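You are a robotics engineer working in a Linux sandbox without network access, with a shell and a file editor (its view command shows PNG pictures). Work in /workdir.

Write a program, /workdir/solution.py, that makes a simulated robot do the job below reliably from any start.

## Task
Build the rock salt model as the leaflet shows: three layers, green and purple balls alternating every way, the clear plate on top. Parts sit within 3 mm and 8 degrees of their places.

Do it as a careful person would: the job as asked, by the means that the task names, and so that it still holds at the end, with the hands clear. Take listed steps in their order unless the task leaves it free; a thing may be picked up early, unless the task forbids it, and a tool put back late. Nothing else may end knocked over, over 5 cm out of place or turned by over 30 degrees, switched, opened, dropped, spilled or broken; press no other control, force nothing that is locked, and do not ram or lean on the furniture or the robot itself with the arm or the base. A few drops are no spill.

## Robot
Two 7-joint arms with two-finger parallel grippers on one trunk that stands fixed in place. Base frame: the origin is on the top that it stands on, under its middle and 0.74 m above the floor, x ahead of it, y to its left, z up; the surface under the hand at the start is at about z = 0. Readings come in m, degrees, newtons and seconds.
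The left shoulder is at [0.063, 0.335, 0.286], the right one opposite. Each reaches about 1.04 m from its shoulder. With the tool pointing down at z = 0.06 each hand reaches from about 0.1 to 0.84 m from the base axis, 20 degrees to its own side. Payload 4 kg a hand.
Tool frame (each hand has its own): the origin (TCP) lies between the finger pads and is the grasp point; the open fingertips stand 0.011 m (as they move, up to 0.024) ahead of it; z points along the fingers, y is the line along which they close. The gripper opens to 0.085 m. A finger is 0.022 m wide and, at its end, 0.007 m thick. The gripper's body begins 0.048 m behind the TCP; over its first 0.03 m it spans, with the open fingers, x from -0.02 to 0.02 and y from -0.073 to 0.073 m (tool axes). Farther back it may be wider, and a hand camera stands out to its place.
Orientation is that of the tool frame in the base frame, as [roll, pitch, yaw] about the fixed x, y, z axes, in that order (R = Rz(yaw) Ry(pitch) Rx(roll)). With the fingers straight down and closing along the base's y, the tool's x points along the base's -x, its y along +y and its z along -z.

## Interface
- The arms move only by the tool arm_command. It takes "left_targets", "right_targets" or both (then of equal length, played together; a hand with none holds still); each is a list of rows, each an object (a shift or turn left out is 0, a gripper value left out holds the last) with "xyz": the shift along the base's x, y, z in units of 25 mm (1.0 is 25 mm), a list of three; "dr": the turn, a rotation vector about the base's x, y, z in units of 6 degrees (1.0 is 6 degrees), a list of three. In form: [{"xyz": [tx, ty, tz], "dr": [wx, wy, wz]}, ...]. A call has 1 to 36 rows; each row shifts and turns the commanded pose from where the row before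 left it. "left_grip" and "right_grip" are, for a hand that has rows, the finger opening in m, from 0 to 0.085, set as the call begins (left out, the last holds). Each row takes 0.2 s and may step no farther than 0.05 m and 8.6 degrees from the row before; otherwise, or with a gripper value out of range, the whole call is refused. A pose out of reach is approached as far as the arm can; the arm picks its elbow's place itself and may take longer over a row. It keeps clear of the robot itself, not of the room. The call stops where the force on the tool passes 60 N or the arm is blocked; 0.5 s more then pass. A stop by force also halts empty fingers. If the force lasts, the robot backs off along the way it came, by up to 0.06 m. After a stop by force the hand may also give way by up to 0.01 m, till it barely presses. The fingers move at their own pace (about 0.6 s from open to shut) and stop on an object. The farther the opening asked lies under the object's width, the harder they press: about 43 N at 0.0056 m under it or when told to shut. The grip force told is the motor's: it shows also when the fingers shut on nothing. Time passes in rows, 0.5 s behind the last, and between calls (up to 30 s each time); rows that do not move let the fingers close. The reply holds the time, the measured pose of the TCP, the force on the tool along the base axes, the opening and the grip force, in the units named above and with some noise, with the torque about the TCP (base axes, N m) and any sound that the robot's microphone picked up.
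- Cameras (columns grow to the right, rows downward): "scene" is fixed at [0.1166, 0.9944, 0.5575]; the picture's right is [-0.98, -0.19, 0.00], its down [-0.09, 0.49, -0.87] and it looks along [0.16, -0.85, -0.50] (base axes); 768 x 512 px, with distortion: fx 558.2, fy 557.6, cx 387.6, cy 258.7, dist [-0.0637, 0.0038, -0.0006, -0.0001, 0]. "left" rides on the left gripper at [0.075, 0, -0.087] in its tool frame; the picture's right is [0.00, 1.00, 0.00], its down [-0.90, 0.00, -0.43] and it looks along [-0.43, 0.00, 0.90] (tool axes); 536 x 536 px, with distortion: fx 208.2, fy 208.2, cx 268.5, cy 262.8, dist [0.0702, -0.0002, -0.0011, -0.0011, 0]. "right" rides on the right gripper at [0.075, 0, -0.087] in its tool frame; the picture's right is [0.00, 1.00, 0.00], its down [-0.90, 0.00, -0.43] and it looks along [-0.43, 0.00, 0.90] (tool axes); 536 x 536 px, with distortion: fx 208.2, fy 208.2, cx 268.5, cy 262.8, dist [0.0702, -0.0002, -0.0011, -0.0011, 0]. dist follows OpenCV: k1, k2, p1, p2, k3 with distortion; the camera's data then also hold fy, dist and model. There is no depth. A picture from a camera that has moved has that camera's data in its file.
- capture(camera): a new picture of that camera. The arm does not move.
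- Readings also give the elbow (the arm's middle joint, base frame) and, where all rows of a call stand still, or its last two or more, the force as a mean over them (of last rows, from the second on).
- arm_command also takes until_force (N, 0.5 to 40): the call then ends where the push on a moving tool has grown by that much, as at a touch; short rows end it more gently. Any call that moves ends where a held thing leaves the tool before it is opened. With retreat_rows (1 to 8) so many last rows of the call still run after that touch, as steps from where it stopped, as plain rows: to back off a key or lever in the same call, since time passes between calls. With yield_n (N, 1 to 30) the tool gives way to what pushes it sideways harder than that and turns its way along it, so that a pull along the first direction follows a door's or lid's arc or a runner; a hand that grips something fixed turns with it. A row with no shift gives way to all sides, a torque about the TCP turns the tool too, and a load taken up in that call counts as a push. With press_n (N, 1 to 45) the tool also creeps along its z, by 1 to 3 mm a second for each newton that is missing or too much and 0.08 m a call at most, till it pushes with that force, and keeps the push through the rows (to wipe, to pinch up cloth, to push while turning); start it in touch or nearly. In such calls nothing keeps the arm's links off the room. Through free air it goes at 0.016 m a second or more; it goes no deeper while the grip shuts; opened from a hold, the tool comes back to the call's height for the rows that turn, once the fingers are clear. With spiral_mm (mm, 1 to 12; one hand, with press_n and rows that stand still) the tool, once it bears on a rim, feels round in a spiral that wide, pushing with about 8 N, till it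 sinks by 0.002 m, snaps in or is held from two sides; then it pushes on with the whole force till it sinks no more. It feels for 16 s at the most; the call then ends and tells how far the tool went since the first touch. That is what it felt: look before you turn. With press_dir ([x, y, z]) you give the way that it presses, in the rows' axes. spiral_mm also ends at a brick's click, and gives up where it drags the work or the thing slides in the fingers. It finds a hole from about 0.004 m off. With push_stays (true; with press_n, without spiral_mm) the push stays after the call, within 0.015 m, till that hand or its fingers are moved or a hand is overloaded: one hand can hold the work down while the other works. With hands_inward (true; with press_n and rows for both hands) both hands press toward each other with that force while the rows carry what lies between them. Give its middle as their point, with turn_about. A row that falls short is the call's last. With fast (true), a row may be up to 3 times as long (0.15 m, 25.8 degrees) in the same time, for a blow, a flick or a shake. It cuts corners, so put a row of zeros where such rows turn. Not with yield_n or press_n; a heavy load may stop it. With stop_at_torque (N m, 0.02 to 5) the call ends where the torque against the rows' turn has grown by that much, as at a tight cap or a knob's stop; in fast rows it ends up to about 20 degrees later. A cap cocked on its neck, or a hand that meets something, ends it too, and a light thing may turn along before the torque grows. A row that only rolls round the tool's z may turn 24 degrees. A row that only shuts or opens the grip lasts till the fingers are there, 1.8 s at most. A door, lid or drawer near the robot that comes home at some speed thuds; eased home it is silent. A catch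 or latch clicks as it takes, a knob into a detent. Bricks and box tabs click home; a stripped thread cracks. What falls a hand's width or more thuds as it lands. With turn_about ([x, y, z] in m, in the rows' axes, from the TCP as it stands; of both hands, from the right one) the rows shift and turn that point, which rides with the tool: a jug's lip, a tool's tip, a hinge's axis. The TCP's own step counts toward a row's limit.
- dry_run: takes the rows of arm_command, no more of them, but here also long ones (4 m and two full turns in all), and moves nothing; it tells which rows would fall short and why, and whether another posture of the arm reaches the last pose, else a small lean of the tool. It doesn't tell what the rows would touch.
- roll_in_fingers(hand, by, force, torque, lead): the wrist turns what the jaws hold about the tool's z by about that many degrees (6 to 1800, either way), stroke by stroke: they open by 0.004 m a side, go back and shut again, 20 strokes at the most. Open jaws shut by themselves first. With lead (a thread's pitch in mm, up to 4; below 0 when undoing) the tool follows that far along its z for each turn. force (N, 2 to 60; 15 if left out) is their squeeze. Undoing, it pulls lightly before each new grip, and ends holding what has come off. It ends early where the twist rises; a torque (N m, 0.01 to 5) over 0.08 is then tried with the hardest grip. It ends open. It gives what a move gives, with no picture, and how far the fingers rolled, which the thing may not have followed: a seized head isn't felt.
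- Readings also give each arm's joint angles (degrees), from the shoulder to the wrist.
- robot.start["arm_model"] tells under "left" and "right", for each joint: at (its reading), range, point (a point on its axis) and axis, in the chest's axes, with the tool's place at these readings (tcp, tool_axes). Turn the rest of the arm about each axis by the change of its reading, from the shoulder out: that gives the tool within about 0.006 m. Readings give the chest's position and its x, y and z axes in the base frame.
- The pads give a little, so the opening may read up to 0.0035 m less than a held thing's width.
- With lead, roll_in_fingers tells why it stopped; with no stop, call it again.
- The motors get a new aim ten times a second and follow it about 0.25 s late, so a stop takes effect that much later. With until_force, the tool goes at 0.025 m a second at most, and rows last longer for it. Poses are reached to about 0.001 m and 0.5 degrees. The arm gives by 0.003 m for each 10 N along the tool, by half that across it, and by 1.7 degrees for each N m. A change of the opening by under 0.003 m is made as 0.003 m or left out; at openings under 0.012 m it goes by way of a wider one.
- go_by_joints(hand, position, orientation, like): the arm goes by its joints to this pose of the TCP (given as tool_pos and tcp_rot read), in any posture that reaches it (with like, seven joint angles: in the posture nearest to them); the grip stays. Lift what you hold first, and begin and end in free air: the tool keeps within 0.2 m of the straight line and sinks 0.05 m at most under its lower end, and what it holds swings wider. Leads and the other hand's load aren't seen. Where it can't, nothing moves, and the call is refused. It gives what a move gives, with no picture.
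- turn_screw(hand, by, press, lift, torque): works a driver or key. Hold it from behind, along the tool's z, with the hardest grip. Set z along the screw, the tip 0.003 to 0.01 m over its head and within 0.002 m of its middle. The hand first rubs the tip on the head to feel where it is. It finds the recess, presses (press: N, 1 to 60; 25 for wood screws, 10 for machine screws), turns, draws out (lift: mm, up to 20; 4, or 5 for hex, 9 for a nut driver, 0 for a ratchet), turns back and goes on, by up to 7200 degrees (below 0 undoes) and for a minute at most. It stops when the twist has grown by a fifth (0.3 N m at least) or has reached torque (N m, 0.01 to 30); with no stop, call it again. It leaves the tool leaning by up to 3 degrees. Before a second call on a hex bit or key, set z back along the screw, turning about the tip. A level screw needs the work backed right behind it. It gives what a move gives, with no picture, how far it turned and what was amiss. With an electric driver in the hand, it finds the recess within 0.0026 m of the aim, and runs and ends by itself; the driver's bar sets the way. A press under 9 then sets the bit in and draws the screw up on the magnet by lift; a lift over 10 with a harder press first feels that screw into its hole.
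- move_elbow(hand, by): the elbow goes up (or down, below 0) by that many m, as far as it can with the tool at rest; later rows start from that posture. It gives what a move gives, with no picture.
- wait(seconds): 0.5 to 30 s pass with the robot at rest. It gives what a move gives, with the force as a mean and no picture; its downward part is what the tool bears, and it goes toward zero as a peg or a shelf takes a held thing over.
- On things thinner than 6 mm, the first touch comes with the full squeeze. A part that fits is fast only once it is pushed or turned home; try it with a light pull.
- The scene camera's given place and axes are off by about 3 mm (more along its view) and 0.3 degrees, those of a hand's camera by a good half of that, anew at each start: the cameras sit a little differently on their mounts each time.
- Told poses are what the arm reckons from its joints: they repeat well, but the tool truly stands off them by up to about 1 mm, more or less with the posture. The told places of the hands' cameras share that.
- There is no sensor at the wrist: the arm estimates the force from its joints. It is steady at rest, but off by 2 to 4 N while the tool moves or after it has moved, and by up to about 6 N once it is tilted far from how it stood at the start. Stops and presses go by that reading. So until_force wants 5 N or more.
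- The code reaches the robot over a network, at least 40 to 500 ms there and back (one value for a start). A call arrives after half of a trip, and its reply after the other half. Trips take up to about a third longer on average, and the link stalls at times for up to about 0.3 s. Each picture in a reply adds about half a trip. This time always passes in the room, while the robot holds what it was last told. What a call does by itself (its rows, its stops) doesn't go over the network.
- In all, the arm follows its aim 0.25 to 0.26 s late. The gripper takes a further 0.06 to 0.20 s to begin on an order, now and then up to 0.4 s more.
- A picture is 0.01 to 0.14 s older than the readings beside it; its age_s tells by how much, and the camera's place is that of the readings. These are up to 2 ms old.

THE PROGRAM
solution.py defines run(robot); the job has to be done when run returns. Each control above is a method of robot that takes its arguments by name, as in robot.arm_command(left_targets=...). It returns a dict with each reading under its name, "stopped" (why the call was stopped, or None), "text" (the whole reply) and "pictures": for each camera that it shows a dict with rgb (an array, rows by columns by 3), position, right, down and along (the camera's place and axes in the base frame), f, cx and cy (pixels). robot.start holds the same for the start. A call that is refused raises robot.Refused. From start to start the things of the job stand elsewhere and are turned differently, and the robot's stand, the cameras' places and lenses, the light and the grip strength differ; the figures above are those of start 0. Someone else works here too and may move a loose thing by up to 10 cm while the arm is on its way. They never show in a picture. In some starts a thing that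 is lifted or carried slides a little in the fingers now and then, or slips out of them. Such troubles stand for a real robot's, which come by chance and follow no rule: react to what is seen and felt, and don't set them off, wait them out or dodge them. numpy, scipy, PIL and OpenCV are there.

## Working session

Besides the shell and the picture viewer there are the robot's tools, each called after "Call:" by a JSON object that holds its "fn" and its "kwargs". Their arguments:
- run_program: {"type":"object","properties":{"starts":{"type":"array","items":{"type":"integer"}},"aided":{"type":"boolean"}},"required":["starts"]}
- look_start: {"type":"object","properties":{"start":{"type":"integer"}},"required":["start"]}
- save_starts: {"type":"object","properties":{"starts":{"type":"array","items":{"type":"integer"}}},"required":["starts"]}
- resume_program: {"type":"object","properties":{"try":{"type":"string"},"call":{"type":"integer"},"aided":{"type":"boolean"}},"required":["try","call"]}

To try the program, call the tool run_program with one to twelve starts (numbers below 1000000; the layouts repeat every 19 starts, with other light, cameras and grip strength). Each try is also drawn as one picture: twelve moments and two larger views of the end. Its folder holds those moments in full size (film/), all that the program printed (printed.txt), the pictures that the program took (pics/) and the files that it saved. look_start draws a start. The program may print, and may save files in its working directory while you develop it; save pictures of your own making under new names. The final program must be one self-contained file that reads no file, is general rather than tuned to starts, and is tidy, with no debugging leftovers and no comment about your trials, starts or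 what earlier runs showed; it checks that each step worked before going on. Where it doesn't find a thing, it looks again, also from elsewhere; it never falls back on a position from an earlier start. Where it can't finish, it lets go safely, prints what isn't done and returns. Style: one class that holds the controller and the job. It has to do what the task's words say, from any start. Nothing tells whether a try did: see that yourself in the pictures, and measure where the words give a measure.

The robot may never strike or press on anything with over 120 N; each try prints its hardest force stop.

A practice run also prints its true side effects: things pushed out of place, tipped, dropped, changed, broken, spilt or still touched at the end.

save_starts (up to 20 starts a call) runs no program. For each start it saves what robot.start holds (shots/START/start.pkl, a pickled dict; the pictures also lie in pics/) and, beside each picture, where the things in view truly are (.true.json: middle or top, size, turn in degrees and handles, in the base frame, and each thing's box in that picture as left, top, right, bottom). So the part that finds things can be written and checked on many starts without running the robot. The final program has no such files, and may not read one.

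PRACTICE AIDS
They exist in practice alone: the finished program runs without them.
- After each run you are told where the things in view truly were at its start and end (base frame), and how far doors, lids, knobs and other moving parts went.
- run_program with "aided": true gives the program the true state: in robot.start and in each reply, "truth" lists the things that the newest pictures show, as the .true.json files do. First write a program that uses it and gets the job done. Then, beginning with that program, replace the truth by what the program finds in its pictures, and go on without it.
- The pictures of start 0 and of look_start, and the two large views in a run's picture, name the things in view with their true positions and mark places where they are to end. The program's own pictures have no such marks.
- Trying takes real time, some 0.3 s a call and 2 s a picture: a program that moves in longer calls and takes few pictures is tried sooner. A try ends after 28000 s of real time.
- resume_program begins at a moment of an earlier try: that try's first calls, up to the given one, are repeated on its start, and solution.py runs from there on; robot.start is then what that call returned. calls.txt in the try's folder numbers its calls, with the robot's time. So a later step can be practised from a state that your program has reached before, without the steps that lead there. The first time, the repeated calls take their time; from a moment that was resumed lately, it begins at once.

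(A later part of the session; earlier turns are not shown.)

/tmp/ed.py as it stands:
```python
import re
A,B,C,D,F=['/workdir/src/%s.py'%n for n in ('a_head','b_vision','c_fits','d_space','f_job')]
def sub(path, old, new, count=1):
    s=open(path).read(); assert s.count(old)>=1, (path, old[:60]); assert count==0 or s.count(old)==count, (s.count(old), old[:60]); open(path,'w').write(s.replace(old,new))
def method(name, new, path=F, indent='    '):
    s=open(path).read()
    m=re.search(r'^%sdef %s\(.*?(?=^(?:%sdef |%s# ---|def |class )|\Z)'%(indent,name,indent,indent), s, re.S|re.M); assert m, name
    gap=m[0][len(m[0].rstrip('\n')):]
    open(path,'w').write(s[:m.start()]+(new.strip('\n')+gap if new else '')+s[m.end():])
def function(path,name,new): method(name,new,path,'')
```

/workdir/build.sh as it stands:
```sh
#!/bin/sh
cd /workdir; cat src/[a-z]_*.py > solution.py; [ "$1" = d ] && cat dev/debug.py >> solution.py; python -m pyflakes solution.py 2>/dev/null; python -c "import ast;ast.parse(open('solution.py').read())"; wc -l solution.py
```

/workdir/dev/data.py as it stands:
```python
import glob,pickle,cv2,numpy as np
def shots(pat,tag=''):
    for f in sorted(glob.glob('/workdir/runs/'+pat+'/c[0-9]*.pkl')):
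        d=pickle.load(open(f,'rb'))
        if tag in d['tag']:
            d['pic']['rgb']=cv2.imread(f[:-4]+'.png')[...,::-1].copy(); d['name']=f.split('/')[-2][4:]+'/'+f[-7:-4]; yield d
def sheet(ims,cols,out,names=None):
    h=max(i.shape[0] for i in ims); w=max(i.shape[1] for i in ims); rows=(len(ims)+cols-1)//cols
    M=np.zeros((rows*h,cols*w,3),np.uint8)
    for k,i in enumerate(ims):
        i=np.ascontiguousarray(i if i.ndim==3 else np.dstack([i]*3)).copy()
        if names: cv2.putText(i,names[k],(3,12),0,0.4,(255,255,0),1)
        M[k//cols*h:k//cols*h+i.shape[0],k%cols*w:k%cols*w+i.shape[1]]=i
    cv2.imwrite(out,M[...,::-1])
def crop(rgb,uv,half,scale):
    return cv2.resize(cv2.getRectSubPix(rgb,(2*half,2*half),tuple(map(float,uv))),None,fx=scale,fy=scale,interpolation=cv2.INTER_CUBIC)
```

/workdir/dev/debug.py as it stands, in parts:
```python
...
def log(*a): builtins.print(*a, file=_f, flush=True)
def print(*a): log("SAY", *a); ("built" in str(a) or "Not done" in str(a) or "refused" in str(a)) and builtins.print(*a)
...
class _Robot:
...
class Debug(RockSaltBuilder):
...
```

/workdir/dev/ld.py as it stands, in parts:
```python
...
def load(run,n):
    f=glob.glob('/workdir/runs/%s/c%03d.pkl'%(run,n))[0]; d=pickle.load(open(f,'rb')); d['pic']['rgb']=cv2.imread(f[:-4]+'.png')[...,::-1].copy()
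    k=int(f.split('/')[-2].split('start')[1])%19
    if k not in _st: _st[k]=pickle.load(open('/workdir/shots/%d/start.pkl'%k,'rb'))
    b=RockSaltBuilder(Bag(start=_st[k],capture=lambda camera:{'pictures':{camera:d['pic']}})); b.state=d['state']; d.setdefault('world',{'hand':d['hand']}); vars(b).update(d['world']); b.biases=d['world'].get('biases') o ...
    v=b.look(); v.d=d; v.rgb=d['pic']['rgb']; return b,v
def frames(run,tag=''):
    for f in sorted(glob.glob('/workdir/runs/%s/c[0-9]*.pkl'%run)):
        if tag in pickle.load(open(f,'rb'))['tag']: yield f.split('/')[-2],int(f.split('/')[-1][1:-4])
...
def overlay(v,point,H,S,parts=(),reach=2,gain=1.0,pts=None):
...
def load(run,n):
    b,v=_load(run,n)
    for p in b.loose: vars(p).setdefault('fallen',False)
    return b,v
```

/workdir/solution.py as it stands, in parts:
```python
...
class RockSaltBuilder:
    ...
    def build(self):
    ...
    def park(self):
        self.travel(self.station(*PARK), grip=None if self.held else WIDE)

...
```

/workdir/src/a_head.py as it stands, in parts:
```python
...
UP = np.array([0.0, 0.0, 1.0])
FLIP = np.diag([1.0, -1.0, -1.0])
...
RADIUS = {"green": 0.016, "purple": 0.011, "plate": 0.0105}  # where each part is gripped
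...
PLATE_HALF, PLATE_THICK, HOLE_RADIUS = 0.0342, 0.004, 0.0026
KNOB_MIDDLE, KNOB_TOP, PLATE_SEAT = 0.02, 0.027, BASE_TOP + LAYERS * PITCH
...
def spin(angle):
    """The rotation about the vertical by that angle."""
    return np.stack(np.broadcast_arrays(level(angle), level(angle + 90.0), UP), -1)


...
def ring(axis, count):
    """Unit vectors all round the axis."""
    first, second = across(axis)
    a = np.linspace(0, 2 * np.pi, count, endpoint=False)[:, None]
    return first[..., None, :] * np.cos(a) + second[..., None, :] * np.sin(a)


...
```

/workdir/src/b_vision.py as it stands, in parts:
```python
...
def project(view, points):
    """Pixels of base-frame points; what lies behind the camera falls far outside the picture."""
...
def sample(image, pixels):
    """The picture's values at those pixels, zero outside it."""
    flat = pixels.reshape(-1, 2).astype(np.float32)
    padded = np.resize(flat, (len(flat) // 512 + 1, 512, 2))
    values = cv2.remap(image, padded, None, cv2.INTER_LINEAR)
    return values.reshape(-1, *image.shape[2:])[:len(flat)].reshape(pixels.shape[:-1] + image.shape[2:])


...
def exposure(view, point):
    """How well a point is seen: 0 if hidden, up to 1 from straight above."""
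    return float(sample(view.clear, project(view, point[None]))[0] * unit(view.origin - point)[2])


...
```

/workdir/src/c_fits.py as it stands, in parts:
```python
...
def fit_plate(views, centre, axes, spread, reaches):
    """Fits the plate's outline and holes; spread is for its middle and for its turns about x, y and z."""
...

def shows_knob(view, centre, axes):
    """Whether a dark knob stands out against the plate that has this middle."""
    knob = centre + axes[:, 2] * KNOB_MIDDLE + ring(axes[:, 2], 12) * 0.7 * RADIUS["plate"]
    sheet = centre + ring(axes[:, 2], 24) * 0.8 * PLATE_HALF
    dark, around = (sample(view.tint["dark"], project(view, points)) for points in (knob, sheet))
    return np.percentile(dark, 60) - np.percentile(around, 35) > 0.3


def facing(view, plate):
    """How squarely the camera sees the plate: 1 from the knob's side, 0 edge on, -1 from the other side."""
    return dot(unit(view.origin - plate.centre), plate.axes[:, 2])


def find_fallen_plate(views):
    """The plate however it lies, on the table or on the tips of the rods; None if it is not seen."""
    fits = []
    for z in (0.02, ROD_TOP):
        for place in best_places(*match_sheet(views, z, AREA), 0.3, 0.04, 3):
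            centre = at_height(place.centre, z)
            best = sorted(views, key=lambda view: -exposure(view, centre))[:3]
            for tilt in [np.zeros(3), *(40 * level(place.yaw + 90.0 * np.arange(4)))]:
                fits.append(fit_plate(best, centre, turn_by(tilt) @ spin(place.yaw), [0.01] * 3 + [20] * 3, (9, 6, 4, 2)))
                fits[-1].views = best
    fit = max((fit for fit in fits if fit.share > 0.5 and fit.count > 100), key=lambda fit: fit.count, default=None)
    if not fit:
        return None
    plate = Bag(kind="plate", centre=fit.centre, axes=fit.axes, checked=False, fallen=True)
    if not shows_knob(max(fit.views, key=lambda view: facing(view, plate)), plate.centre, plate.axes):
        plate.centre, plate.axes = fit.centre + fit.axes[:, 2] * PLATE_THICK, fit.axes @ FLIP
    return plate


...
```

```bash
cd /workdir && grep -n -A4 "PDROP" runs/019_start82/log.txt | cut -c1-150; wc -l runs/019_start82/calls.txt; sed -n '300,325p' runs/019_start82/calls.txt | tr '\n' ';'; echo; grep -n -A3 "PDROP" runs/020_start83/log.txt | tail -4 | cut -c1-100;  grep -n -B2 -A3 "not held" runs/022_start88/log.txt | cut -c1-100
```

```text
22:PDROP 20 23 [0.2689 0.1337 0.2179 -74.6 0.0088 0.2001] off 0.033
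23-  #16 t660 l m 2 [0.2706 0.1666 0.2167 -88.1 -0.0003 0.2002] err [-0.9 -1.1 -0.1] [-0.3 -0.1 -0.4] F [0.6, -1.4, 1.0] w 0.0403 J [ 31   2  -6 123  
24-SAY plate: not held
25-  #17 t662 l m 1 [0.2697 0.1655 0.2166 -88.4 -0.1000 -0.2000] err [ 0.  -0.1  0. ] [0. 0. 0.] F [0.6, -1.4, 0.9] w 0.0291 J [ 31   2  -6 123   0  5
26-  #19 t672 l m 37 [0.2600 0.5400 0.3300 170.0 0.0000 0.0000] err [-1.7 -0.6  1.4] [-0.1  0.3  0.3] F [0.8, -1.5, -1.1] w 0.0851 J [ -26   -3   20  
438 runs/019_start82/calls.txt
300 621.6 s arm_command;301 621.9 s capture;302 624.2 s arm_command;303 625.4 s move_elbow;304 632.0 s go_by_joints;305 636.5 s arm_command;306 636.8 s capture;307 641.5 s arm_command;308 641.8 s capture;309 643.2 s arm_command;310 647.0 s arm_command;311 647.4 s capture;312 648.9 s arm_command;313 650.7 s arm_command;314 651.9 s arm_command;315 653.7 s arm_command;316 658.6 s arm_command;317 660.2 s arm_command;318 662.2 s arm_command;319 670.3 s arm_command;320 671.7 s arm_command;321 672.0 s capture;322 677.2 s arm_command;323 677.5 s capture;324 680.8 s arm_command;325 681.1 s capture;
88:PDROP 5 7 [0.2424 0.1495 0.2186 60.6 0.0998 0.3834] off 0.033
89-  #59 t747 l m 1 [0.2555 0.1796 0.2163 57.7 0.0998 0.4000] err [-0.6  0.2  0.1] [0.1 0.  0.1] F [
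90-SAY plate: not held
91-  #60 t749 l m 1 [0.2549 0.1798 0.2164 57.8 0.1000 0.5000] err [0. 0. 0.] [-0.5  0.1 -0. ] F [0.1
19-plan_put_down {yaw=40.000 rest=0 pose=[0.1839 -0.1771 0.0339 37.4 -20.1 0.0938]}
20-  #12 t631 l m 4 [0.1839 -0.1771 0.2300 37.4 -20.1 0.0938] err [  3.8 -19.5  -0.3] [ 0.9  0.1 -0.
21:SAY plate: not held
22-  #13 t633 l m 1 [0.1878 -0.1965 0.2297 38.3 -20.0 0.0000] err [-0.1  0.2 -0.2] [0. 0. 0.] F [2.0
23-  #14 t634 l m 1 [0.1877 -0.1963 0.2300 38.3 -20.0 0.0000] err [-0.1  0.3  0.5] [0. 0. 0.] F [1.2
24-  #15 t641 l m 30 [0.2600 0.5400 0.3300 170.0 0.0000 0.0000] err [-0.4 -0.4 -1. ] [ 0.1 -0.1 -0. 
```

```bash
cd /workdir && cat > dev/mkres2.py <<'EOF'
"""usage: mkres2.py RUN PIC HAND [harness.py]  builds a solution.py that goes on with the world model saved at that picture"""
import sys,os,re,base64,zlib
run,n,hand=sys.argv[1:4]
exec(open('/workdir/dev/ld.py').read())
b,v=load(run,int(n)); w=dict(v.d['world'],arms=b.arms,capped=False,unsure=True,setbacks=[],hand=hand,held=None,loose=[]); print(w['stacks'])
os.system("cd /workdir && ./build.sh d >/dev/null && cat %s >> solution.py"%(sys.argv[4:] or ['/dev/null'])[0])
open('/workdir/solution.py','a').write('''
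import base64, zlib
PATIENCE = 8
def run(robot):
    w = pickle.loads(zlib.decompress(base64.b64decode(%r)))
    r = _Robot(robot); r.b = b = Debug.__new__(Debug); vars(b).update(w); b.robot = r; b.state = robot.wait(seconds=0.5)
    try: b.build(); b.park(); builtins.print("capped", b.capped, "drops", getattr(b, "drops", 0))
    except Exception: log(traceback.format_exc()); builtins.print("EXC", traceback.format_exc()[-300:])
    log("END calls", r.calls, "pics", r.n)
'''%base64.b64encode(zlib.compress(pickle.dumps(w))).decode())
EOF
python dev/mkres2.py 019_start82 5 left
```

```text
Traceback (most recent call last):
  File "/workdir/dev/mkres2.py", line 5, in <module>
    b,v=load(run,int(n)); w=dict(v.d['world'],arms=b.arms,capped=False,unsure=True,setbacks=[],hand=hand,held=None,loose=[]); print(w['stacks'])
        ~~~~^^^^^^^^^^^^
  File "<string>", line 32, in load
  File "<string>", line 7, in load
IndexError: list index out of range
```

Call:
{"fn": "resume_program", "kwargs": {"try": "019_start82", "call": 318, "aided": true}}

```text
start 82: the program crashed; ended at 662 s after 0 calls; force stops 0; side effects: none; picture: runs/027_start82/film.png
truly, at the start (base frame, m): lattice base middle [0.271, 0.167, 0.083], turned 131.0 degrees; green chloride ball middle [0.196, -0.064, 0.022], turned 1.0 degrees; purple sodium ball middle [0.216, -0.266, 0.022], turned -93.0 degrees; green chloride ball middle [0.249, 0.03, 0.034], turned -179.0 degrees; purple sodium ball middle [0.396, 0.028, 0.022], turned -177.0 degrees; purple sodium ball middle [0.408, 0.319, 0.022], turned -75.0 degrees; green chloride ball middle [0.379, -0.073, 0.022], turned -107.0 degrees; purple sodium ball middle [0.379, 0.488, 0.022], turned -158.0 degrees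; green chloride ball middle [0.4, 0.083, 0.022], turned 11.0 degrees; green chloride ball middle [0.277, 0.522, 0.022], turned 14.0 degrees; purple sodium ball middle [0.296, 0.415, 0.034], turned -19.0 degrees; green chloride ball middle [0.408, 0.24, 0.022], turned -154.0 degrees; purple sodium ball middle [0.422, 0.361, 0.022], turned 132.0 degrees; top plate middle [0.253, -0.193, 0.014], turned 10.0 degrees; leaflet middle [0.562, 0.264, 0.133], turned -91.0 degrees; peg board middle [0.293, -0.043, 0.014], turned -91.0 degrees
truly, at the end (base frame, m): lattice base middle [0.271, 0.167, 0.083], turned 131.0 degrees; green chloride ball middle [0.272, 0.198, 0.086], turned 178.0 degrees; purple sodium ball middle [0.273, 0.198, 0.13], turned 133.0 degrees; green chloride ball middle [0.302, 0.165, 0.042], turned 68.0 degrees; purple sodium ball middle [0.273, 0.198, 0.042], turned 92.0 degrees; purple sodium ball middle [0.24, 0.169, 0.086], turned 104.0 degrees; green chloride ball middle [0.269, 0.136, 0.086], turned -36.0 degrees; purple sodium ball middle [0.269, 0.136, 0.042], turned 67.0 degrees; green chloride ball middle [0.24, 0.169, 0.042], turned -105.0 degrees; green chloride ball middle [0.24, 0.169, 0.13], turned -169.0 degrees; purple sodium ball middle [0.269, 0.136, 0.13], turned -115.0 degrees; green chloride ball middle [0.302, 0.166, 0.13], turned -8.0 degrees; purple sodium ball middle [0.302, 0.165, 0.086], turned 45.0 degrees; top plate middle [0.302, 0.065, 0.014], turned -167.0 degrees; peg board middle [0.293, -0.043, 0.014], turned -91.0 degrees; peg board middle [0.234, 0.387, 0.014], turned -117.0 degrees
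Traceback (most recent call last):
  File "solution.py", line 1645, in run
    RockSaltBuilder(robot).run()
    ~~~~~~~~~~~~~~~^^^^^^^
  File "solution.py", line 967, in __init__
    self.biases = {hand: reading_bias(robot.start, hand) for hand in HANDS}
                         ~~~~~~~~~~~~^^^^^^^^^^^^^^^^^^^
  File "solution.py", line 177, in reading_bias
    return np.clip(state["pictures"][hand]["position"] - pose[:3] - tool_axes(pose) @ CAMERA_PLACE, -0.002, 0.002)
                   ~~~~~~~~~~~~~~~~~^^^^^^
KeyError: 'left'
```

```bash
cd /workdir && sed -i 's/^run,n,hand=/RUN,n,hand=/; s/load(run,int(n))/load(RUN,int(n))/' dev/mkres2.py && python dev/mkres2.py 019_start82 5 left && tail -3 solution.py | cut -c1-100
```

```text
[3 3 3 3]
    try: b.build(); b.park(); builtins.print("capped", b.capped, "drops", getattr(b, "drops", 0))
    except Exception: log(traceback.format_exc()); builtins.print("EXC", traceback.format_exc()[-300
    log("END calls", r.calls, "pics", r.n)
```

Call:
{"fn": "resume_program", "kwargs": {"try": "019_start82", "call": 318, "aided": true}}

```text
start 82: the program ran to its end; ended at 1105 s after 148 calls; force stops 0; side effects: none; picture: runs/028_start82/film.png
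truly, at the start (base frame, m): lattice base middle [0.271, 0.167, 0.083], turned 131.0 degrees; green chloride ball middle [0.196, -0.064, 0.022], turned 1.0 degrees; purple sodium ball middle [0.216, -0.266, 0.022], turned -93.0 degrees; green chloride ball middle [0.249, 0.03, 0.034], turned -179.0 degrees; purple sodium ball middle [0.396, 0.028, 0.022], turned -177.0 degrees; purple sodium ball middle [0.408, 0.319, 0.022], turned -75.0 degrees; green chloride ball middle [0.379, -0.073, 0.022], turned -107.0 degrees; purple sodium ball middle [0.379, 0.488, 0.022], turned -158.0 degrees; green chloride ball middle [0.4, 0.083, 0.022], turned 11.0 degrees; green chloride ball middle [0.277, 0.522, 0.022], turned 14.0 degrees; purple sodium ball middle [0.296, 0.415, 0.034], turned -19.0 degrees; green chloride ball middle [0.408, 0.24, 0.022], turned -154.0 degrees; purple sodium ball middle [0.422, 0.361, 0.022], turned 132.0 degrees; top plate middle [0.253, -0.193, 0.014], turned 10.0 degrees; leaflet middle [0.562, 0.264, 0.133], turned -91.0 degrees; peg board middle [0.293, -0.043, 0.014], turned -91.0 degrees
truly, at the end (base frame, m): lattice base middle [0.271, 0.167, 0.083], turned 131.0 degrees; green chloride ball middle [0.272, 0.198, 0.086], turned 178.0 degrees; purple sodium ball middle [0.273, 0.198, 0.13], turned 133.0 degrees; green chloride ball middle [0.302, 0.165, 0.042], turned 68.0 degrees; purple sodium ball middle [0.273, 0.198, 0.042], turned 92.0 degrees; purple sodium ball middle [0.24, 0.169, 0.086], turned 104.0 degrees; green chloride ball middle [0.269, 0.136, 0.086], turned -36.0 degrees; purple sodium ball middle [0.269, 0.136, 0.042], turned 67.0 degrees; green chloride ball middle [0.24, 0.169, 0.042], turned -105.0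 degrees; green chloride ball middle [0.24, 0.169, 0.13], turned -169.0 degrees; purple sodium ball middle [0.269, 0.136, 0.13], turned -115.0 degrees; green chloride ball middle [0.302, 0.166, 0.13], turned -8.0 degrees; purple sodium ball middle [0.302, 0.165, 0.086], turned 45.0 degrees; top plate middle [0.451, -0.062, 0.014], turned -167.0 degrees; collection rack middle [0.355, -0.755, 0.042], turned -90.0 degrees; manifold lid middle [0.245, -0.755, 0.016], turned -90.0 degrees
capped False drops 0
```

```bash
cd /workdir && grep -v "pic \|^base" runs/028_start82/log.txt | sed 's/ J \[.*de / de /' | cut -c1-210 | awk '/PICK/{p=1} p' | head -70
```

```text
PICK {part={kind=plate centre=[0.3015 0.0654 0.0280] ax=[ 0.01  0.01 -1.  ]} hand=right rough=False pose=[0.3032 0.0576 0.0343 -77.0 -44.0 0.5353] cost=4.574} [3 3 3 3]
  #24 t752 l m 10 [0.3900 0.5600 0.3400 35.0 0.0000 0.0000] err [ 0.   0.3 -0.3] [ 0.1  0.1 -0.2] F [0.8, -0.2, 0.2] w 0.0851 de 0.05 
  #25 t757 r m 16 [0.3129 0.0135 0.2300 -77.0 -44.0 0.5353] err [-0.1 -0.5  1.3] [-0.1  0.2 -0.1] F [-0.1, -1.7, -1.2] w 0.0792 de 0.08 
measure True {kind=plate centre=[0.3016 0.0677 0.0261] ax=[ 0.  0. -1.]} true-est [  0.4  -2.7 -12.1] tilt 180
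PICK {part={kind=plate centre=[0.3016 0.0677 0.0261] ax=[ 0.  0. -1.]} hand=right rough=False pose=[0.3015 0.0677 0.0291 -76.7 0.0000 0.2339] cost=4.720} [3 3 3 3]
  #28 t763 r m 7 [0.3013 0.0676 0.2300 -76.7 0.0000 0.2339] err [-0.1  0.1 -0.1] [-0.2  0.   0.5] F [-1.0, -0.8, -1.4] w 0.0792 de 0.11 
measure True {kind=plate centre=[0.3017 0.0667 0.0259] ax=[ 0.02 -0.03 -1.  ]} true-est [  0.3  -1.7 -11.9] tilt 180
  #30 t766 r m 4 [0.3010 0.0665 0.0974 -76.9 0.0000 0.5582] err [0.4 0.  0.6] [-0.   0.1 -0.5] F [-1.4, -0.3, 1.0] w 0.0792 de 0.12 
measure True {kind=plate centre=[0.3016 0.0669 0.0259] ax=[ 0.   -0.01 -1.  ]} true-est [  0.4  -1.9 -11.9] tilt 180
  #32 t768 r m 1 [0.3016 0.0669 0.0974 -76.9 0.0000 -0.0157] err [-0.4 -0.4 -0.4] [-0.   0.1  0.1] F [-1.8, -0.3, 0.7] w 0.0792 de 0.12 
  #33 t772 r c 13 [0.3016 0.0669 0.0324 -76.9 0.0000 -0.0157] err [-0.   0.3  0. ] [ 0.5 -0.4  0.1] F [-0.2, -1.3, 0.8] w 0.0792 de 0.11 
measure True {kind=plate centre=[0.3016 0.0666 0.0261] ax=[-0.  0. -1.]} true-est [  0.4  -1.6 -12.1] tilt 180
  #35 t774 r m 1 [0.3016 0.0672 0.0324 -76.4 -0.4000 0.1000] err [ 0.  -0.1  0.2] [0. 0. 0.] F [-0.6, -1.6, 1.0] w 0.068 de 0.12 
hold 0.0684 0.068 {kind=plate centre=[0.0005 0.0000 0.0065] ax=[0. 0. 1.]}
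  #36 t776 r m 2 [0.3016 0.0671 0.0526 -76.4 -0.4000 0.1000] err [ 0.2 -0.2 -0.4] [0. 0. 0.] F [-1.4, -0.3, 0.3] w 0.068 de 0.12 
  #37 t778 r m 6 [0.3018 0.0669 0.2300 -76.4 -0.4000 0.1000] err [-0.5 -0.2  0. ] [0. 0. 0.] F [-2.7, -0.2, -2.2] w 0.068 de 0.10 
plan_install None
plan_put_down {yaw=0.000 rest=15 pose=[0.4499 -0.0596 0.0330 -76.4 -0.4000 0.1000]}
  #38 t780 r m 6 [0.4499 -0.0596 0.2300 -76.4 -0.4000 0.1000] err [ 0.6 -0.  -0.4] [ 0. -0.  0.] F [-0.8, -0.4, -0.3] w 0.068 de 0.10 
held {kind=plate centre=[-0.0000 0.0001 0.0065] ax=[0.01 0.   1.  ]} sh 0.75 n 78 true-est [  0.6  -1.5 -12.1] tilt 180
plan_put_down {yaw=0.000 rest=15 pose=[0.4501 -0.0601 0.0330 -76.4 -0.4000 0.1000]}
  #40 t783 r m 1 [0.4501 -0.0601 0.2300 -76.4 -0.4000 0.1000] err [ 0.3  0.6 -0.3] [ 0. -0.  0.] F [-0.7, -0.5, -0.3] w 0.068 de 0.10 
  #41 t785 r m 4 [0.4501 -0.0601 0.1030 -76.4 -0.4000 0.1000] err [-0.2 -0.3  0.8] [-0.1 -0.   0. ] F [0.5, 0.0, -0.2] w 0.068 de 0.12 
  #42 t788 r c 13 [0.4501 -0.0601 0.0410 -76.4 -0.4000 0.1000] err [-0.7  0.3 -0.1] [ 0. -0.  0.] F [-1.3, -1.1, -0.7] w 0.068 de 0.12 
  #43 t790 r c 4 [0.4501 -0.0601 0.0330 -76.4 -0.4000 0.1000] err [ 0.  -0.4 -0.2] [ 0.   0.  -0.1] F [-2.0, -0.1, 0.0] w 0.068 de 0.12 
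  #44 t792 r m 1 [0.4501 -0.0605 0.0328 -76.4 -0.4000 0.0000] err [0.1 0.1 0. ] [-0.  -0.   0.1] F [-1.7, -0.2, 0.2] w 0.0795 de 0.12 
  #45 t794 r m 4 [0.4502 -0.0607 0.0728 -76.4 -0.4000 0.1000] err [ 0.1 -0.6  0. ] [0. 0. 0.] F [-0.3, 0.1, -0.9] w 0.0795 de 0.12 
  #46 t796 r m 5 [0.4503 -0.0613 0.2300 -76.4 -0.4000 0.1000] err [-0.1  0.4  1. ] [0. 0. 0.] F [-0.5, -1.1, -0.7] w 0.0795 de 0.10 
  #47 t799 r m 13 [0.3000 -0.4700 0.3300 -110.0 0.0000 0.0000] err [-0.6 -0.2 -1.8] [0. 0. 0.] F [-1.5, 1.4, -1.2] w 0.0851 de 0.14 
  #49 t804 r m 16 [0.3300 -0.2700 0.3300 0.0000 0.0000 0.0000] err [-0.   0.2  0.1] [ 0.1  0.  -0.3] F [-0.9, -1.0, -0.4] w 0.0851 de 0.19 
  #51 t809 r m 15 [0.2800 -0.1000 0.3300 100.0 0.0000 0.0000] err [ 0.2 -0.7  0.1] [-0.4 -0.2  0.3] F [-0.6, -1.6, -0.9] w 0.0851 de 0.25 
  #52 t812 r m 7 [0.3647 -0.3302 0.3200 99.6 0.0000 0.0000] err [0.4 0.8 0.5] [0.5 0.1 0.1] F [-2.2, 0.5, -1.0] w 0.0851 de 0.35 
UNWIND [157.5, -36.3, 70.5, 102.2, 33.6, 91.5, 9.3] [32.0, -1.0, 32.0, 105.0, 0.5, 75.8, 99.9]
  #55 t823 r m 7 [0.2800 -0.1000 0.3300 100.0 0.0000 0.0000] err [-0.  -0.1  0. ] [ 0.1  0.  -0.1] F [-0.6, -1.1, -1.2] w 0.0851 de 0.00 
  #57 t829 r m 20 [0.3900 -0.5600 0.3400 -35.0 0.0000 0.0000] err [ 0.7 -0.5 -0.8] [0.  0.1 0. ] F [-0.1, -0.7, -1.7] w 0.0851 de 0.07 
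  #58 t832 l m 11 [0.3000 0.4700 0.3300 110.0 0.0000 0.0000] err [ 0.1 -0.5  0.7] [-0.2  0.   0. ] F [1.9, 2.2, 0.2] w 0.0851 de 0.03 
  #60 t837 l m 16 [0.3300 0.2700 0.3300 0.0000 0.0000 0.0000] err [ 0.6 -0.8  0.2] [ 0.1 -0.2  0.1] F [-0.2, 2.6, 0.6] w 0.0851 de 0.02 
  #62 t842 l m 15 [0.2800 0.1000 0.3300 -100.0 0.0000 0.0000] err [-0.6  0.6  0.2] [-0.3  0.1 -0.2] F [1.8, 1.1, 1.0] w 0.0851 de 0.00 
  #64 t850 l m 9 [0.1965 0.1366 0.2300 -157.7 0.0000 0.0000] err [ 0.1 -0.4  0.7] [0.3 0.1 0.2] F [0.9, -0.3, 1.5] w 0.0851 de 0.01 
  #66 t855 l m 18 [0.3338 0.1180 0.2300 -37.7 0.0000 0.0000] err [-0.3  0.4  0.2] [-0.2 -0.3 -0.1] F [-0.3, -0.1, 0.3] w 0.0851 de 0.01 
  #68 t861 l m 18 [0.2812 0.2462 0.2300 82.3 0.0000 0.0000] err [-0.2 -0.5  0.8] [0.4 0.1 0.2] F [2.5, -1.6, -0.4] w 0.0851 de 0.02 
MARGINS [3 3 3 3] [(0, -1, 0.89), (1, -1, 0.81), (2, -1, 0.89), (3, -1, 0.78)]
INSPECT [3 3 3 3] False
SURVEY {centre=[0.4650 0.2620 0.0000] yaw=-1.000} {centre=[0.2705 0.1667 0.0000] yaw=131.299} {centre=[0.2342 0.3874 0.0000] yaw=61.916} {centre=[0.2918 -0.0419 0.0000] yaw=88.844} 
    {kind=plate centre=[0.4621 -0.0621 0.0000] ax=[-0.  0.  1.]} 
 {'left': array([ 0.    , -0.    , -0.0054, -0.0037,  0.0002,  0.0006]), 'right': array([ 0.0006,  0.0014, -0.0001, -0.0028,  0.0011, -0.0005])}
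PICK {part={kind=plate centre=[0.4621 -0.0621 0.0000] ax=[-0.  0.  1.]} hand=left rough=False pose=[0.4621 -0.0621 0.0323 75.0 0.0000 0.0000] cost=0.263} [3 3 3 3]
  #70 t866 l m 11 [0.4621 -0.0621 0.2300 75.0 0.0000 0.0000] err [ 0.5 -0.  -1.1] [-0.3  0.3  0. ] F [-0.5, 1.3, 0.7] w 0.0316 de 0.04 
measure False {kind=plate centre=[0.4621 -0.0621 0.0000] ax=[-0.  0.  1.]} true-est [-11.1   0.1  14. ] tilt 180
  #72 t872 l m 17 [0.3000 0.4700 0.3300 110.0 0.0000 0.0000] err [-0.7  0.4 -0.6] [ 0.2 -0.3  0.1] F [1.6, -1.0, 0.6] w 0.0851 de 0.05 
  #74 t876 l m 16 [0.3300 0.2700 0.3300 0.0000 0.0000 0.0000] err [ 0.2 -0.1 -0.2] [ 0.1  0.1 -0.3] F [1.6, 1.7, 1.7] w 0.0851 de 0.04 
  #76 t881 l m 15 [0.2800 0.1000 0.3300 -100.0 0.0000 0.0000] err [ 0.4  0.3 -0.4] [ 0.1 -0.1  0.1] F [1.7, 2.1, 0.4] w 0.0851 de 0.00 
  #78 t887 l m 20 [0.3900 0.5600 0.3400 35.0 0.0000 0.0000] err [ 0.3  1.1 -0.6] [-0.3  0.1 -0.1] F [0.8, -0.6, -0.2] w 0.0851 de 0.13 
  #79 t890 r m 11 [0.3000 -0.4700 0.3300 -110.0 0.0000 0.0000] err [0.1 0.1 0.7] [0.2 0.2 0. ] F [0.0, -2.3, 0.2] w 0.0851 de 0.05 
  #81 t896 r m 16 [0.3300 -0.2700 0.3300 -0.0000 0.0000 0.0000] err [ 0.9 -0.3  1. ] [-0.1 -0.3  0.3] F [-0.3, -3.3, -0.4] w 0.0851 de 0.03 
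  #83 t900 r m 15 [0.2800 -0.1000 0.3300 100.0 0.0000 0.0000] err [-0.5  0.3 -0.6] [ 0.  -0.1 -0.2] F [0.1, -2.1, -1.9] w 0.0851 de 0.00 
  #85 t911 r m 20 [0.3900 -0.5600 0.3400 -35.0 0.0000 0.0000] err [-0.   0.4 -1.2] [-0.1 -0.1  0. ] F [-0.6, -0.4, -1.9] w 0.0851 de 0.11 
  #86 t917 l m 28 [0.1966 0.1368 0.2300 -157.7 0.0000 0.0000] err [ 0.6 -1.8  0.1] [0.3 0.1 0.1] F [1.1, 0.5, 0.2] w 0.0851 de 0.03 
  #88 t923 l m 18 [0.3339 0.1183 0.2300 -37.7 0.0000 0.0000] err [0.2 1.  0.4] [-0.4 -0.2 -0.3] F [-1.1, -1.3, 0.3] w 0.0851 de 0.06 
  #90 t928 l m 18 [0.2812 0.2465 0.2300 82.3 0.0000 0.0000] err [0.4 0.2 0.5] [0.3 0.4 0.2] F [2.1, -0.8, 0.4] w 0.0851 de 0.06 
MARGINS [3 3 3 3] [(0, -1, 0.89), (1, -1, 0.79), (2, -1, 0.89), (3, -1, 0.79)]
INSPECT [3 3 3 3] False
SURVEY {centre=[0.4650 0.2620 0.0000] yaw=-1.000} {centre=[0.2706 0.1665 0.0000] yaw=131.373} {centre=[0.2342 0.3874 0.0000] yaw=61.916} {centre=[0.2919 -0.0419 0.0000] yaw=88.795} 
    {kind=plate centre=[0.4501 -0.0610 0.0221] ax=[ 0.   -0.01  1.  ]} 
 {'left': array([ 0.    , -0.    , -0.0054, -0.0037,  0.0002,  0.0006]), 'right': array([ 0.0006,  0.0014, -0.0001, -0.0028,  0.0011, -0.0005])}
PICK {part={kind=plate centre=[0.4501 -0.0610 0.0221] ax=[ 0.   -0.01  1.  ]} hand=left rough=False pose=[0.4501 -0.0612 0.0544 75.0 0.0000 0.0000] cost=0.304} [3 3 3 3]
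  #92 t946 l m 10 [0.4501 -0.0612 0.2300 75.0 0.0000 0.0000] err [ 0.2 -0.3  0.1] [-0.1  0.   0. ] F [0.3, -0.4, 1.0] w 0.0325 de 0.12 
measure True {kind=plate centre=[0.4498 -0.0632 0.0194] ax=[ 0.01 -0.02  1.  ]} true-est [ 1.2  1.2 -5.4] tilt 180
  #94 t949 l m 4 [0.4501 -0.0637 0.1167 75.0 0.0000 0.0000] err [-0.1  0.5  0.5] [-0.1  0.   0. ] F [0.8, -0.8, 0.7] w 0.0325 de 0.13 
measure True {kind=plate centre=[0.4498 -0.0632 0.0203] ax=[ 0.   -0.01  1.  ]} true-est [ 1.2  1.2 -6.3] tilt 180
```

```bash
cd /workdir && cat > dev/knob.py <<'EOF'
exec(open('/workdir/dev/ld.py').read())
from multiprocessing import Pool
def job(a):
    r,n=a; d=pickle.load(open('/workdir/runs/%s/c%03d.pkl'%(r,n),'rb'))
    T=[t for t in d['truth'] or [] if 'plate' in t['name']]
    if not T or d['tag'] not in ('survey','pick','circle') or (d['tag']=='pick' and d['world']['stacks'].sum()<12): return
    t=T[0]
    if t['tilt'] not in (0,180) or t['centre'][2]>0.1: return
    b,v=load(r,n); c=np.array(t['centre'])+UP*(0.009 if t['tilt'] else -0.0135)
    if exposure(v,c)<0.55: return
    fit=fit_plate([v],c,spin(t['yaw']),[0.003,0.003,1e-5,0.01,0.01,3],(5,3,2))
    if fit.share<0.5 or fit.count<30: return
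    c,axes=fit.centre,fit.axes
    knob = c + axes[:, 2] * KNOB_MIDDLE + ring(axes[:, 2], 12) * 0.7 * RADIUS["plate"]
    sheet = c + ring(axes[:, 2], 24) * 0.8 * PLATE_HALF
    S=lambda k,p:sample(v.tint[k],project(v,p))
    dk,ds=S('dark',knob),S('dark',sheet)
    return r,n,t['tilt'],np.percentile(dk,60)-np.percentile(ds,35),np.percentile(dk,60)-np.percentile(ds,75),np.median(dk)-np.median(ds),np.median(S('pale',sheet))-np.median(S('pale',knob))
J=[f for r in ('008*','012*','013*','016*','017*','018*','019*','02[0-8]*') for f in frames(r)]
R=[x for x in Pool(8).map(job,J,20) if x]
pickle.dump(R,open('/tmp/knob.pkl','wb'))
for tilt in (0,180):
    A=np.array([x[3:] for x in R if x[2]==tilt]); print(tilt,len(A)); print(np.percentile(A,[0,1,5,50,95,99,100],axis=0).T)
print(sorted([(round(float(x[5]),2),x[0],x[1]) for x in R if x[2]==0])[:12])
print(sorted([(round(float(x[5]),2),x[0],x[1]) for x in R if x[2]])[-6:])
EOF
nproc; time python dev/knob.py
```

```text
2
0 1160
[[-0.09  0.    0.69  1.33  2.02  2.31  2.62]
 [-0.81 -0.45  0.    1.17  1.72  1.93  2.25]
 [-0.14  0.    0.51  1.17  1.92  2.21  2.5 ]
 [-0.02 -0.01  0.02  0.26  0.68  0.83  0.93]]
180 96
[[-0.48 -0.48 -0.06  0.07  0.42  0.97  1.1 ]
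 [-1.71 -1.63 -0.93 -0.34  0.02  0.06  0.07]
 [-0.56 -0.55 -0.41  0.01  0.21  0.35  0.47]
 [-0.25 -0.25 -0.09 -0.01  0.15  0.39  0.48]]
[(-0.14, '012_start53', 97), (-0.14, '012_start53', 117), (-0.01, '012_start51', 7), (-0.01, '017_start74', 9), (-0.01, '017_start76', 51), (0.0, '008_start31', 81), (0.0, '012_start48', 8), (0.0, '016_start67', 61), (0.0, '016_start67', 63), (0.0, '016_start67', 91), (0.0, '016_start67', 135), (0.0, '016_start70', 62)]
[(0.21, '028_start82', 42), (0.24, '020_start83', 29), (0.29, '028_start82', 16), (0.3, '028_start82', 29), (0.34, '020_start83', 38), (0.47, '020_start83', 49)]
real	1m56.055s
user	3m30.348s
sys	0m17.265s
```

```bash
cd /workdir && python - <<'EOF'
s=open('dev/knob.py').read()
a=s.index("    knob = c +"); b=s.index("J=[f for")
s=s[:a]+'''    S=lambda k,p:sample(v.tint[k],project(v,p))
    knob = c + axes[:, 2] * KNOB_MIDDLE + ring(axes[:, 2], 12) * 0.7 * RADIUS["plate"]
    sheet = c + ring(axes[:, 2], 24) * 0.8 * PLATE_HALF
    return dict(r=r,n=n,tag=d['tag'],tilt=t['tilt'],e=exposure(v,c),dk=S('dark',knob),ds=S('dark',sheet),pk=S('pale',knob),ps=S('pale',sheet),clear=sample(v.clear,project(v,knob)).mean(),im=overlay(v,c,30,2))
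'''+s[b:s.index("for tilt in")]
open('dev/knob.py','w').write(s.replace('Pool(8)','Pool(2)'))
EOF
python dev/knob.py; cat > /tmp/k.py <<'EOF'
import pickle,numpy as np,cv2
np.set_printoptions(precision=2,suppress=True)
R=pickle.load(open('/tmp/knob.pkl','rb')); P=np.percentile
for a,b in ((60,35),(50,50),(70,50),(80,60),(70,70),(85,75)):
    f=lambda x:P(x['dk'],a)-P(x['ds'],b)
    print(a,b,P([f(x) for x in R if x['tilt']==0 and x['clear']>0.95],[0,0.5,1,2,5,10]),P([f(x) for x in R if x['tilt']],[50,90,95,99,100]))
f=lambda x:P(x['dk'],70)-P(x['ds'],50)
U=sorted([x for x in R if x['tilt']==0 and x['clear']>0.95],key=f)[:24]; O=sorted([x for x in R if x['tilt']],key=f)[-12:]
ims=[]
for x in U+O:
    im=x['im'].copy(); cv2.putText(im,'%.2f %s'%(f(x),x['tag'][:2]),(2,12),0,0.45,(255,0,0),1); ims.append(im)
cv2.imwrite('/tmp/m.png',np.vstack([np.hstack(ims[i:i+12]) for i in range(0,36,12)])[...,::-1])
EOF
python /tmp/k.py
```

```text
60 35 [0.49 0.59 0.61 0.67 0.78 0.87] [0.07 0.33 0.42 0.97 1.1 ]
50 50 [-0.01  0.37  0.39  0.54  0.63  0.72] [0.01 0.13 0.21 0.35 0.47]
70 50 [0.14 0.55 0.59 0.72 0.84 0.93] [0.04 0.31 0.44 0.58 0.69]
80 60 [-0.04  0.62  0.67  0.77  0.91  1.03] [0.02 0.23 0.34 0.45 0.45]
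70 70 [-0.07  0.17  0.3   0.34  0.68  0.85] [-0.19  0.05  0.13  0.32  0.32]
85 75 [-0.35 -0.28 -0.21  0.31  0.81  0.98] [-0.2   0.11  0.15  0.17  0.18]
```

View /tmp/m.png

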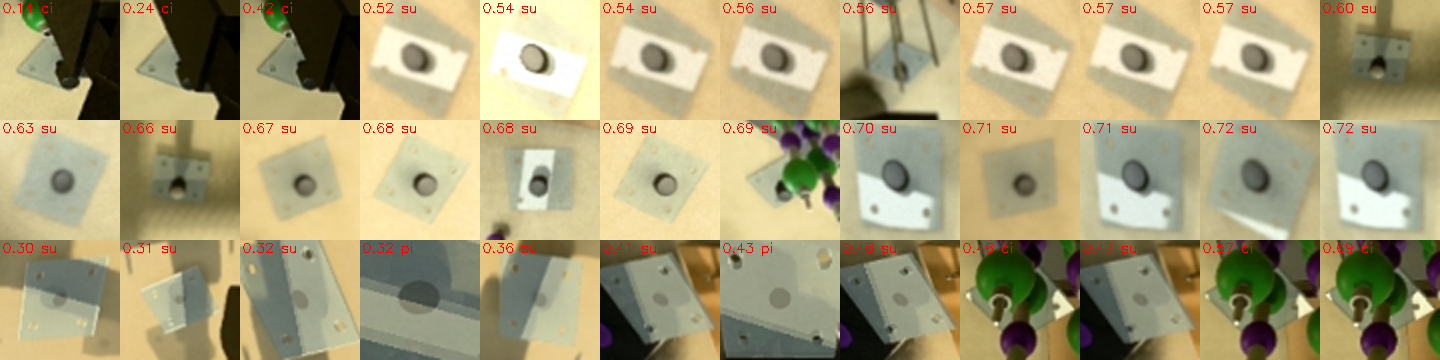

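```bash
cd /workdir && cat > /tmp/e4.py <<'EOF'
exec(open('/tmp/ed.py').read())
function(C,'shows_knob','''
def shows_knob(view, centre, axes):
    """Whether a dark knob stands out against the plate that has this middle; seen through the plate it is faint."""
    knob = centre + axes[:, 2] * KNOB_MIDDLE + ring(axes[:, 2], 12) * 0.7 * RADIUS["plate"]
    sheet = centre + ring(axes[:, 2], 24) * 0.8 * PLATE_HALF
    dark, around = (sample(view.tint["dark"] * view.clear, project(view, points)) for points in (knob, sheet))
    return np.percentile(dark, 80) - np.percentile(around, 60) > 0.53
''')
sub(C,'''    if not shows_knob(max(fit.views, key=lambda view: facing(view, plate)), plate.centre, plate.axes):
        plate.centre, plate.axes = fit.centre + fit.axes[:, 2] * PLATE_THICK, fit.axes @ FLIP
    return plate
''','''    square_on = max(fit.views, key=lambda view: facing(view, plate))
    if fit.centre[2] > KNOB_TOP / 2 and not shows_knob(square_on, fit.centre, fit.axes):
        plate.centre, plate.axes = fit.centre + fit.axes[:, 2] * PLATE_THICK, fit.axes @ FLIP
    return plate
''')
EOF
python /tmp/e4.py && grep -n "#4[4-7] t" runs/028_start82/log.txt | cut -c1-60; sed -n '360,368p' runs/028_start82/calls.txt | tr '\n' ';'; python dev/mkres2.py 019_start82 5 right
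```

```text
63:  #44 t792 r m 1 [0.4501 -0.0605 0.0328 -76.4 -0.4000 0.0
64:  #45 t794 r m 4 [0.4502 -0.0607 0.0728 -76.4 -0.4000 0.1
65:  #46 t796 r m 5 [0.4503 -0.0613 0.2300 -76.4 -0.4000 0.1
66:  #47 t799 r m 13 [0.3000 -0.4700 0.3300 -110.0 0.0000 0.
360 784.9 s arm_command;361 788.5 s arm_command;362 790.2 s arm_command;363 792.0 s arm_command;364 793.6 s arm_command;365 795.6 s arm_command;366 799.4 s arm_command;367 799.8 s capture;368 804.4 s arm_command;[3 3 3 3]
```

```bash
cd /workdir && python dev/mkres2.py 019_start82 5 left
```

```text
[3 3 3 3]
```

Call:
{"fn": "resume_program", "kwargs": {"try": "019_start82", "call": 318, "aided": true}}

```text
start 82: the program ran to its end; ended at 1047 s after 139 calls; force stops 0; side effects: none; picture: runs/029_start82/film.png
truly, at the start (base frame, m): lattice base middle [0.271, 0.167, 0.083], turned 131.0 degrees; green chloride ball middle [0.196, -0.064, 0.022], turned 1.0 degrees; purple sodium ball middle [0.216, -0.266, 0.022], turned -93.0 degrees; green chloride ball middle [0.249, 0.03, 0.034], turned -179.0 degrees; purple sodium ball middle [0.396, 0.028, 0.022], turned -177.0 degrees; purple sodium ball middle [0.408, 0.319, 0.022], turned -75.0 degrees; green chloride ball middle [0.379, -0.073, 0.022], turned -107.0 degrees; purple sodium ball middle [0.379, 0.488, 0.022], turned -158.0 degrees; green chloride ball middle [0.4, 0.083, 0.022], turned 11.0 degrees; green chloride ball middle [0.277, 0.522, 0.022], turned 14.0 degrees; purple sodium ball middle [0.296, 0.415, 0.034], turned -19.0 degrees; green chloride ball middle [0.408, 0.24, 0.022], turned -154.0 degrees; purple sodium ball middle [0.422, 0.361, 0.022], turned 132.0 degrees; top plate middle [0.253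, -0.193, 0.014], turned 10.0 degrees; leaflet middle [0.562, 0.264, 0.133], turned -91.0 degrees; peg board middle [0.293, -0.043, 0.014], turned -91.0 degrees
truly, at the end (base frame, m): lattice base middle [0.271, 0.167, 0.083], turned 131.0 degrees; green chloride ball middle [0.272, 0.198, 0.086], turned 178.0 degrees; purple sodium ball middle [0.273, 0.198, 0.13], turned 133.0 degrees; green chloride ball middle [0.302, 0.165, 0.042], turned 68.0 degrees; purple sodium ball middle [0.273, 0.198, 0.042], turned 92.0 degrees; purple sodium ball middle [0.24, 0.169, 0.086], turned 104.0 degrees; green chloride ball middle [0.269, 0.136, 0.086], turned -36.0 degrees; purple sodium ball middle [0.269, 0.136, 0.042], turned 67.0 degrees; green chloride ball middle [0.24, 0.169, 0.042], turned -105.0 degrees; green chloride ball middle [0.24, 0.169, 0.13], turned -169.0 degrees; purple sodium ball middle [0.269, 0.136, 0.13], turned -115.0 degrees; green chloride ball middle [0.302, 0.166, 0.13], turned -8.0 degrees; purple sodium ball middle [0.302, 0.165, 0.086], turned 45.0 degrees; top plate middle [0.27, 0.167, 0.165], turned 131.0 degrees; collection rack middle [0.355, -0.755, 0.042], turned -90.0 degrees; peg board middle [0.234, 0.387, 0.014], turned -117.0 degrees
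capped True drops 0
```

```bash
cd /workdir && cat > dev/pl.sh <<'EOF'
#!/bin/sh
grep "^PICK\|^measure\|^hold\|^plan_\|^held\|GIVE\|FAIL\|^SAY\|^PDROP\|^PLATE\|MISS\|    {kind=plate" runs/$1/log.txt | sed 's/ J \[.*de / de /; s/kind=//g; s/rough=False //' | cut -c1-${2:-190}
EOF
chmod +x dev/pl.sh; dev/pl.sh 029_start82
```

```text
    {plate centre=[0.3014 0.0653 0.0275] ax=[ 0.01  0.02 -1.  ]} 
PICK {part={plate centre=[0.3014 0.0653 0.0275] ax=[ 0.01  0.02 -1.  ]} hand=right pose=[0.3031 0.0575 0.0337 -76.8 -44.0 0.7596] cost=4.895} [3 3 3 3]
measure True {plate centre=[0.3015 0.0673 0.0260] ax=[-0.  0. -1.]} true-est [  0.5  -2.3 -12. ] tilt 180
measure True {plate centre=[0.3015 0.0673 0.0259] ax=[-0.    0.01 -1.  ]} true-est [  0.5  -2.3 -11.9] tilt 180
measure True {plate centre=[0.3016 0.0669 0.0261] ax=[-0.    0.01 -1.  ]} true-est [  0.4  -1.9 -12.1] tilt 180
hold 0.0684 0.068 {plate centre=[-0.0005 0.0000 0.0066] ax=[0.16 0.   0.99]}
plan_install None
plan_put_down {yaw=20.000 rest=15 pose=[0.4509 -0.0613 0.0330 -56.7 -10.1 0.1969]}
held {plate centre=[-0.0003 -0.0002 0.0066] ax=[ 0.17 -0.    0.98]} sh 0.57 n 60 true-est [  0.4  -1.6 -12.8] tilt 179
plan_put_down {yaw=20.000 rest=15 pose=[0.4506 -0.0613 0.0331 -56.7 -10.1 0.1969]}
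    {plate centre=[0.4505 -0.0607 0.0267] ax=[ 0.02  0.01 -1.  ]} 
PICK {part={plate centre=[0.4505 -0.0607 0.0267] ax=[ 0.02  0.01 -1.  ]} hand=right pose=[0.4524 -0.0636 0.0283 -56.6 -44.0 0.9951] cost=3.400} [3 3 3 3]
measure True {plate centre=[0.4496 -0.0593 0.0255] ax=[-0.01 -0.   -1.  ]} true-est [  1.4  -1.7 -11.5] tilt 180
measure True {plate centre=[0.4499 -0.0599 0.0266] ax=[-0.01  0.   -1.  ]} true-est [  1.1  -1.1 -12.6] tilt 180
measure True {plate centre=[0.4499 -0.0599 0.0266] ax=[-0.01  0.   -1.  ]} true-est [  1.1  -1.1 -12.6] tilt 180
hold 0.0684 0.068 {plate centre=[-0.0014 0.0000 0.0032] ax=[0.68 0.   0.73]}
plan_install None
plan_put_down {yaw=120.000 rest=14 pose=[0.3312 0.2979 0.0342 120.0 66.9 0.0000]}
held {plate centre=[-0.0014 0.0000 0.0032] ax=[0.68 0.   0.73]} UNSEEN true-est [-5.8  8.6  5. ] tilt 69
plan_put_down {yaw=120.000 rest=14 pose=[0.3312 0.2979 0.0342 120.0 66.9 0.0000]}
    {plate centre=[0.3369 0.2870 -0.0000] ax=[-0. -0.  1.]} 
PICK {part={plate centre=[0.3369 0.2870 -0.0000] ax=[-0. -0.  1.]} hand=right pose=[0.3369 0.2870 0.0323 330.0 0.0000 0.0000] cost=0.878} [3 3 3 3]
measure True {plate centre=[0.3372 0.2885 -0.0000] ax=[-0. -0.  1.]} true-est [-0.2 -1.5 14. ] tilt 0
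measure True {plate centre=[0.3370 0.2883 -0.0000] ax=[-0.  0.  1.]} true-est [-0.  -1.3 14. ] tilt 0
measure True {plate centre=[0.3369 0.2887 -0.0000] ax=[-0.  0.  1.]} true-est [ 0.1 -1.7 14. ] tilt 0
hold 0.021 0.0196 {plate centre=[0.0004 0.0000 0.0321] ax=[ 0.  0. -1.]}
plan_install {plate rod=None turn=0 pose=[0.2707 0.1681 0.1844 70.5 0.2000 0.0000]}
held {plate centre=[0.0000 0.0005 0.0322] ax=[ 0.01 -0.   -1.  ]} sh 0.76 n 79 true-est [-0.3 -0.6 14.3] tilt 0
SAY plate: in place
```

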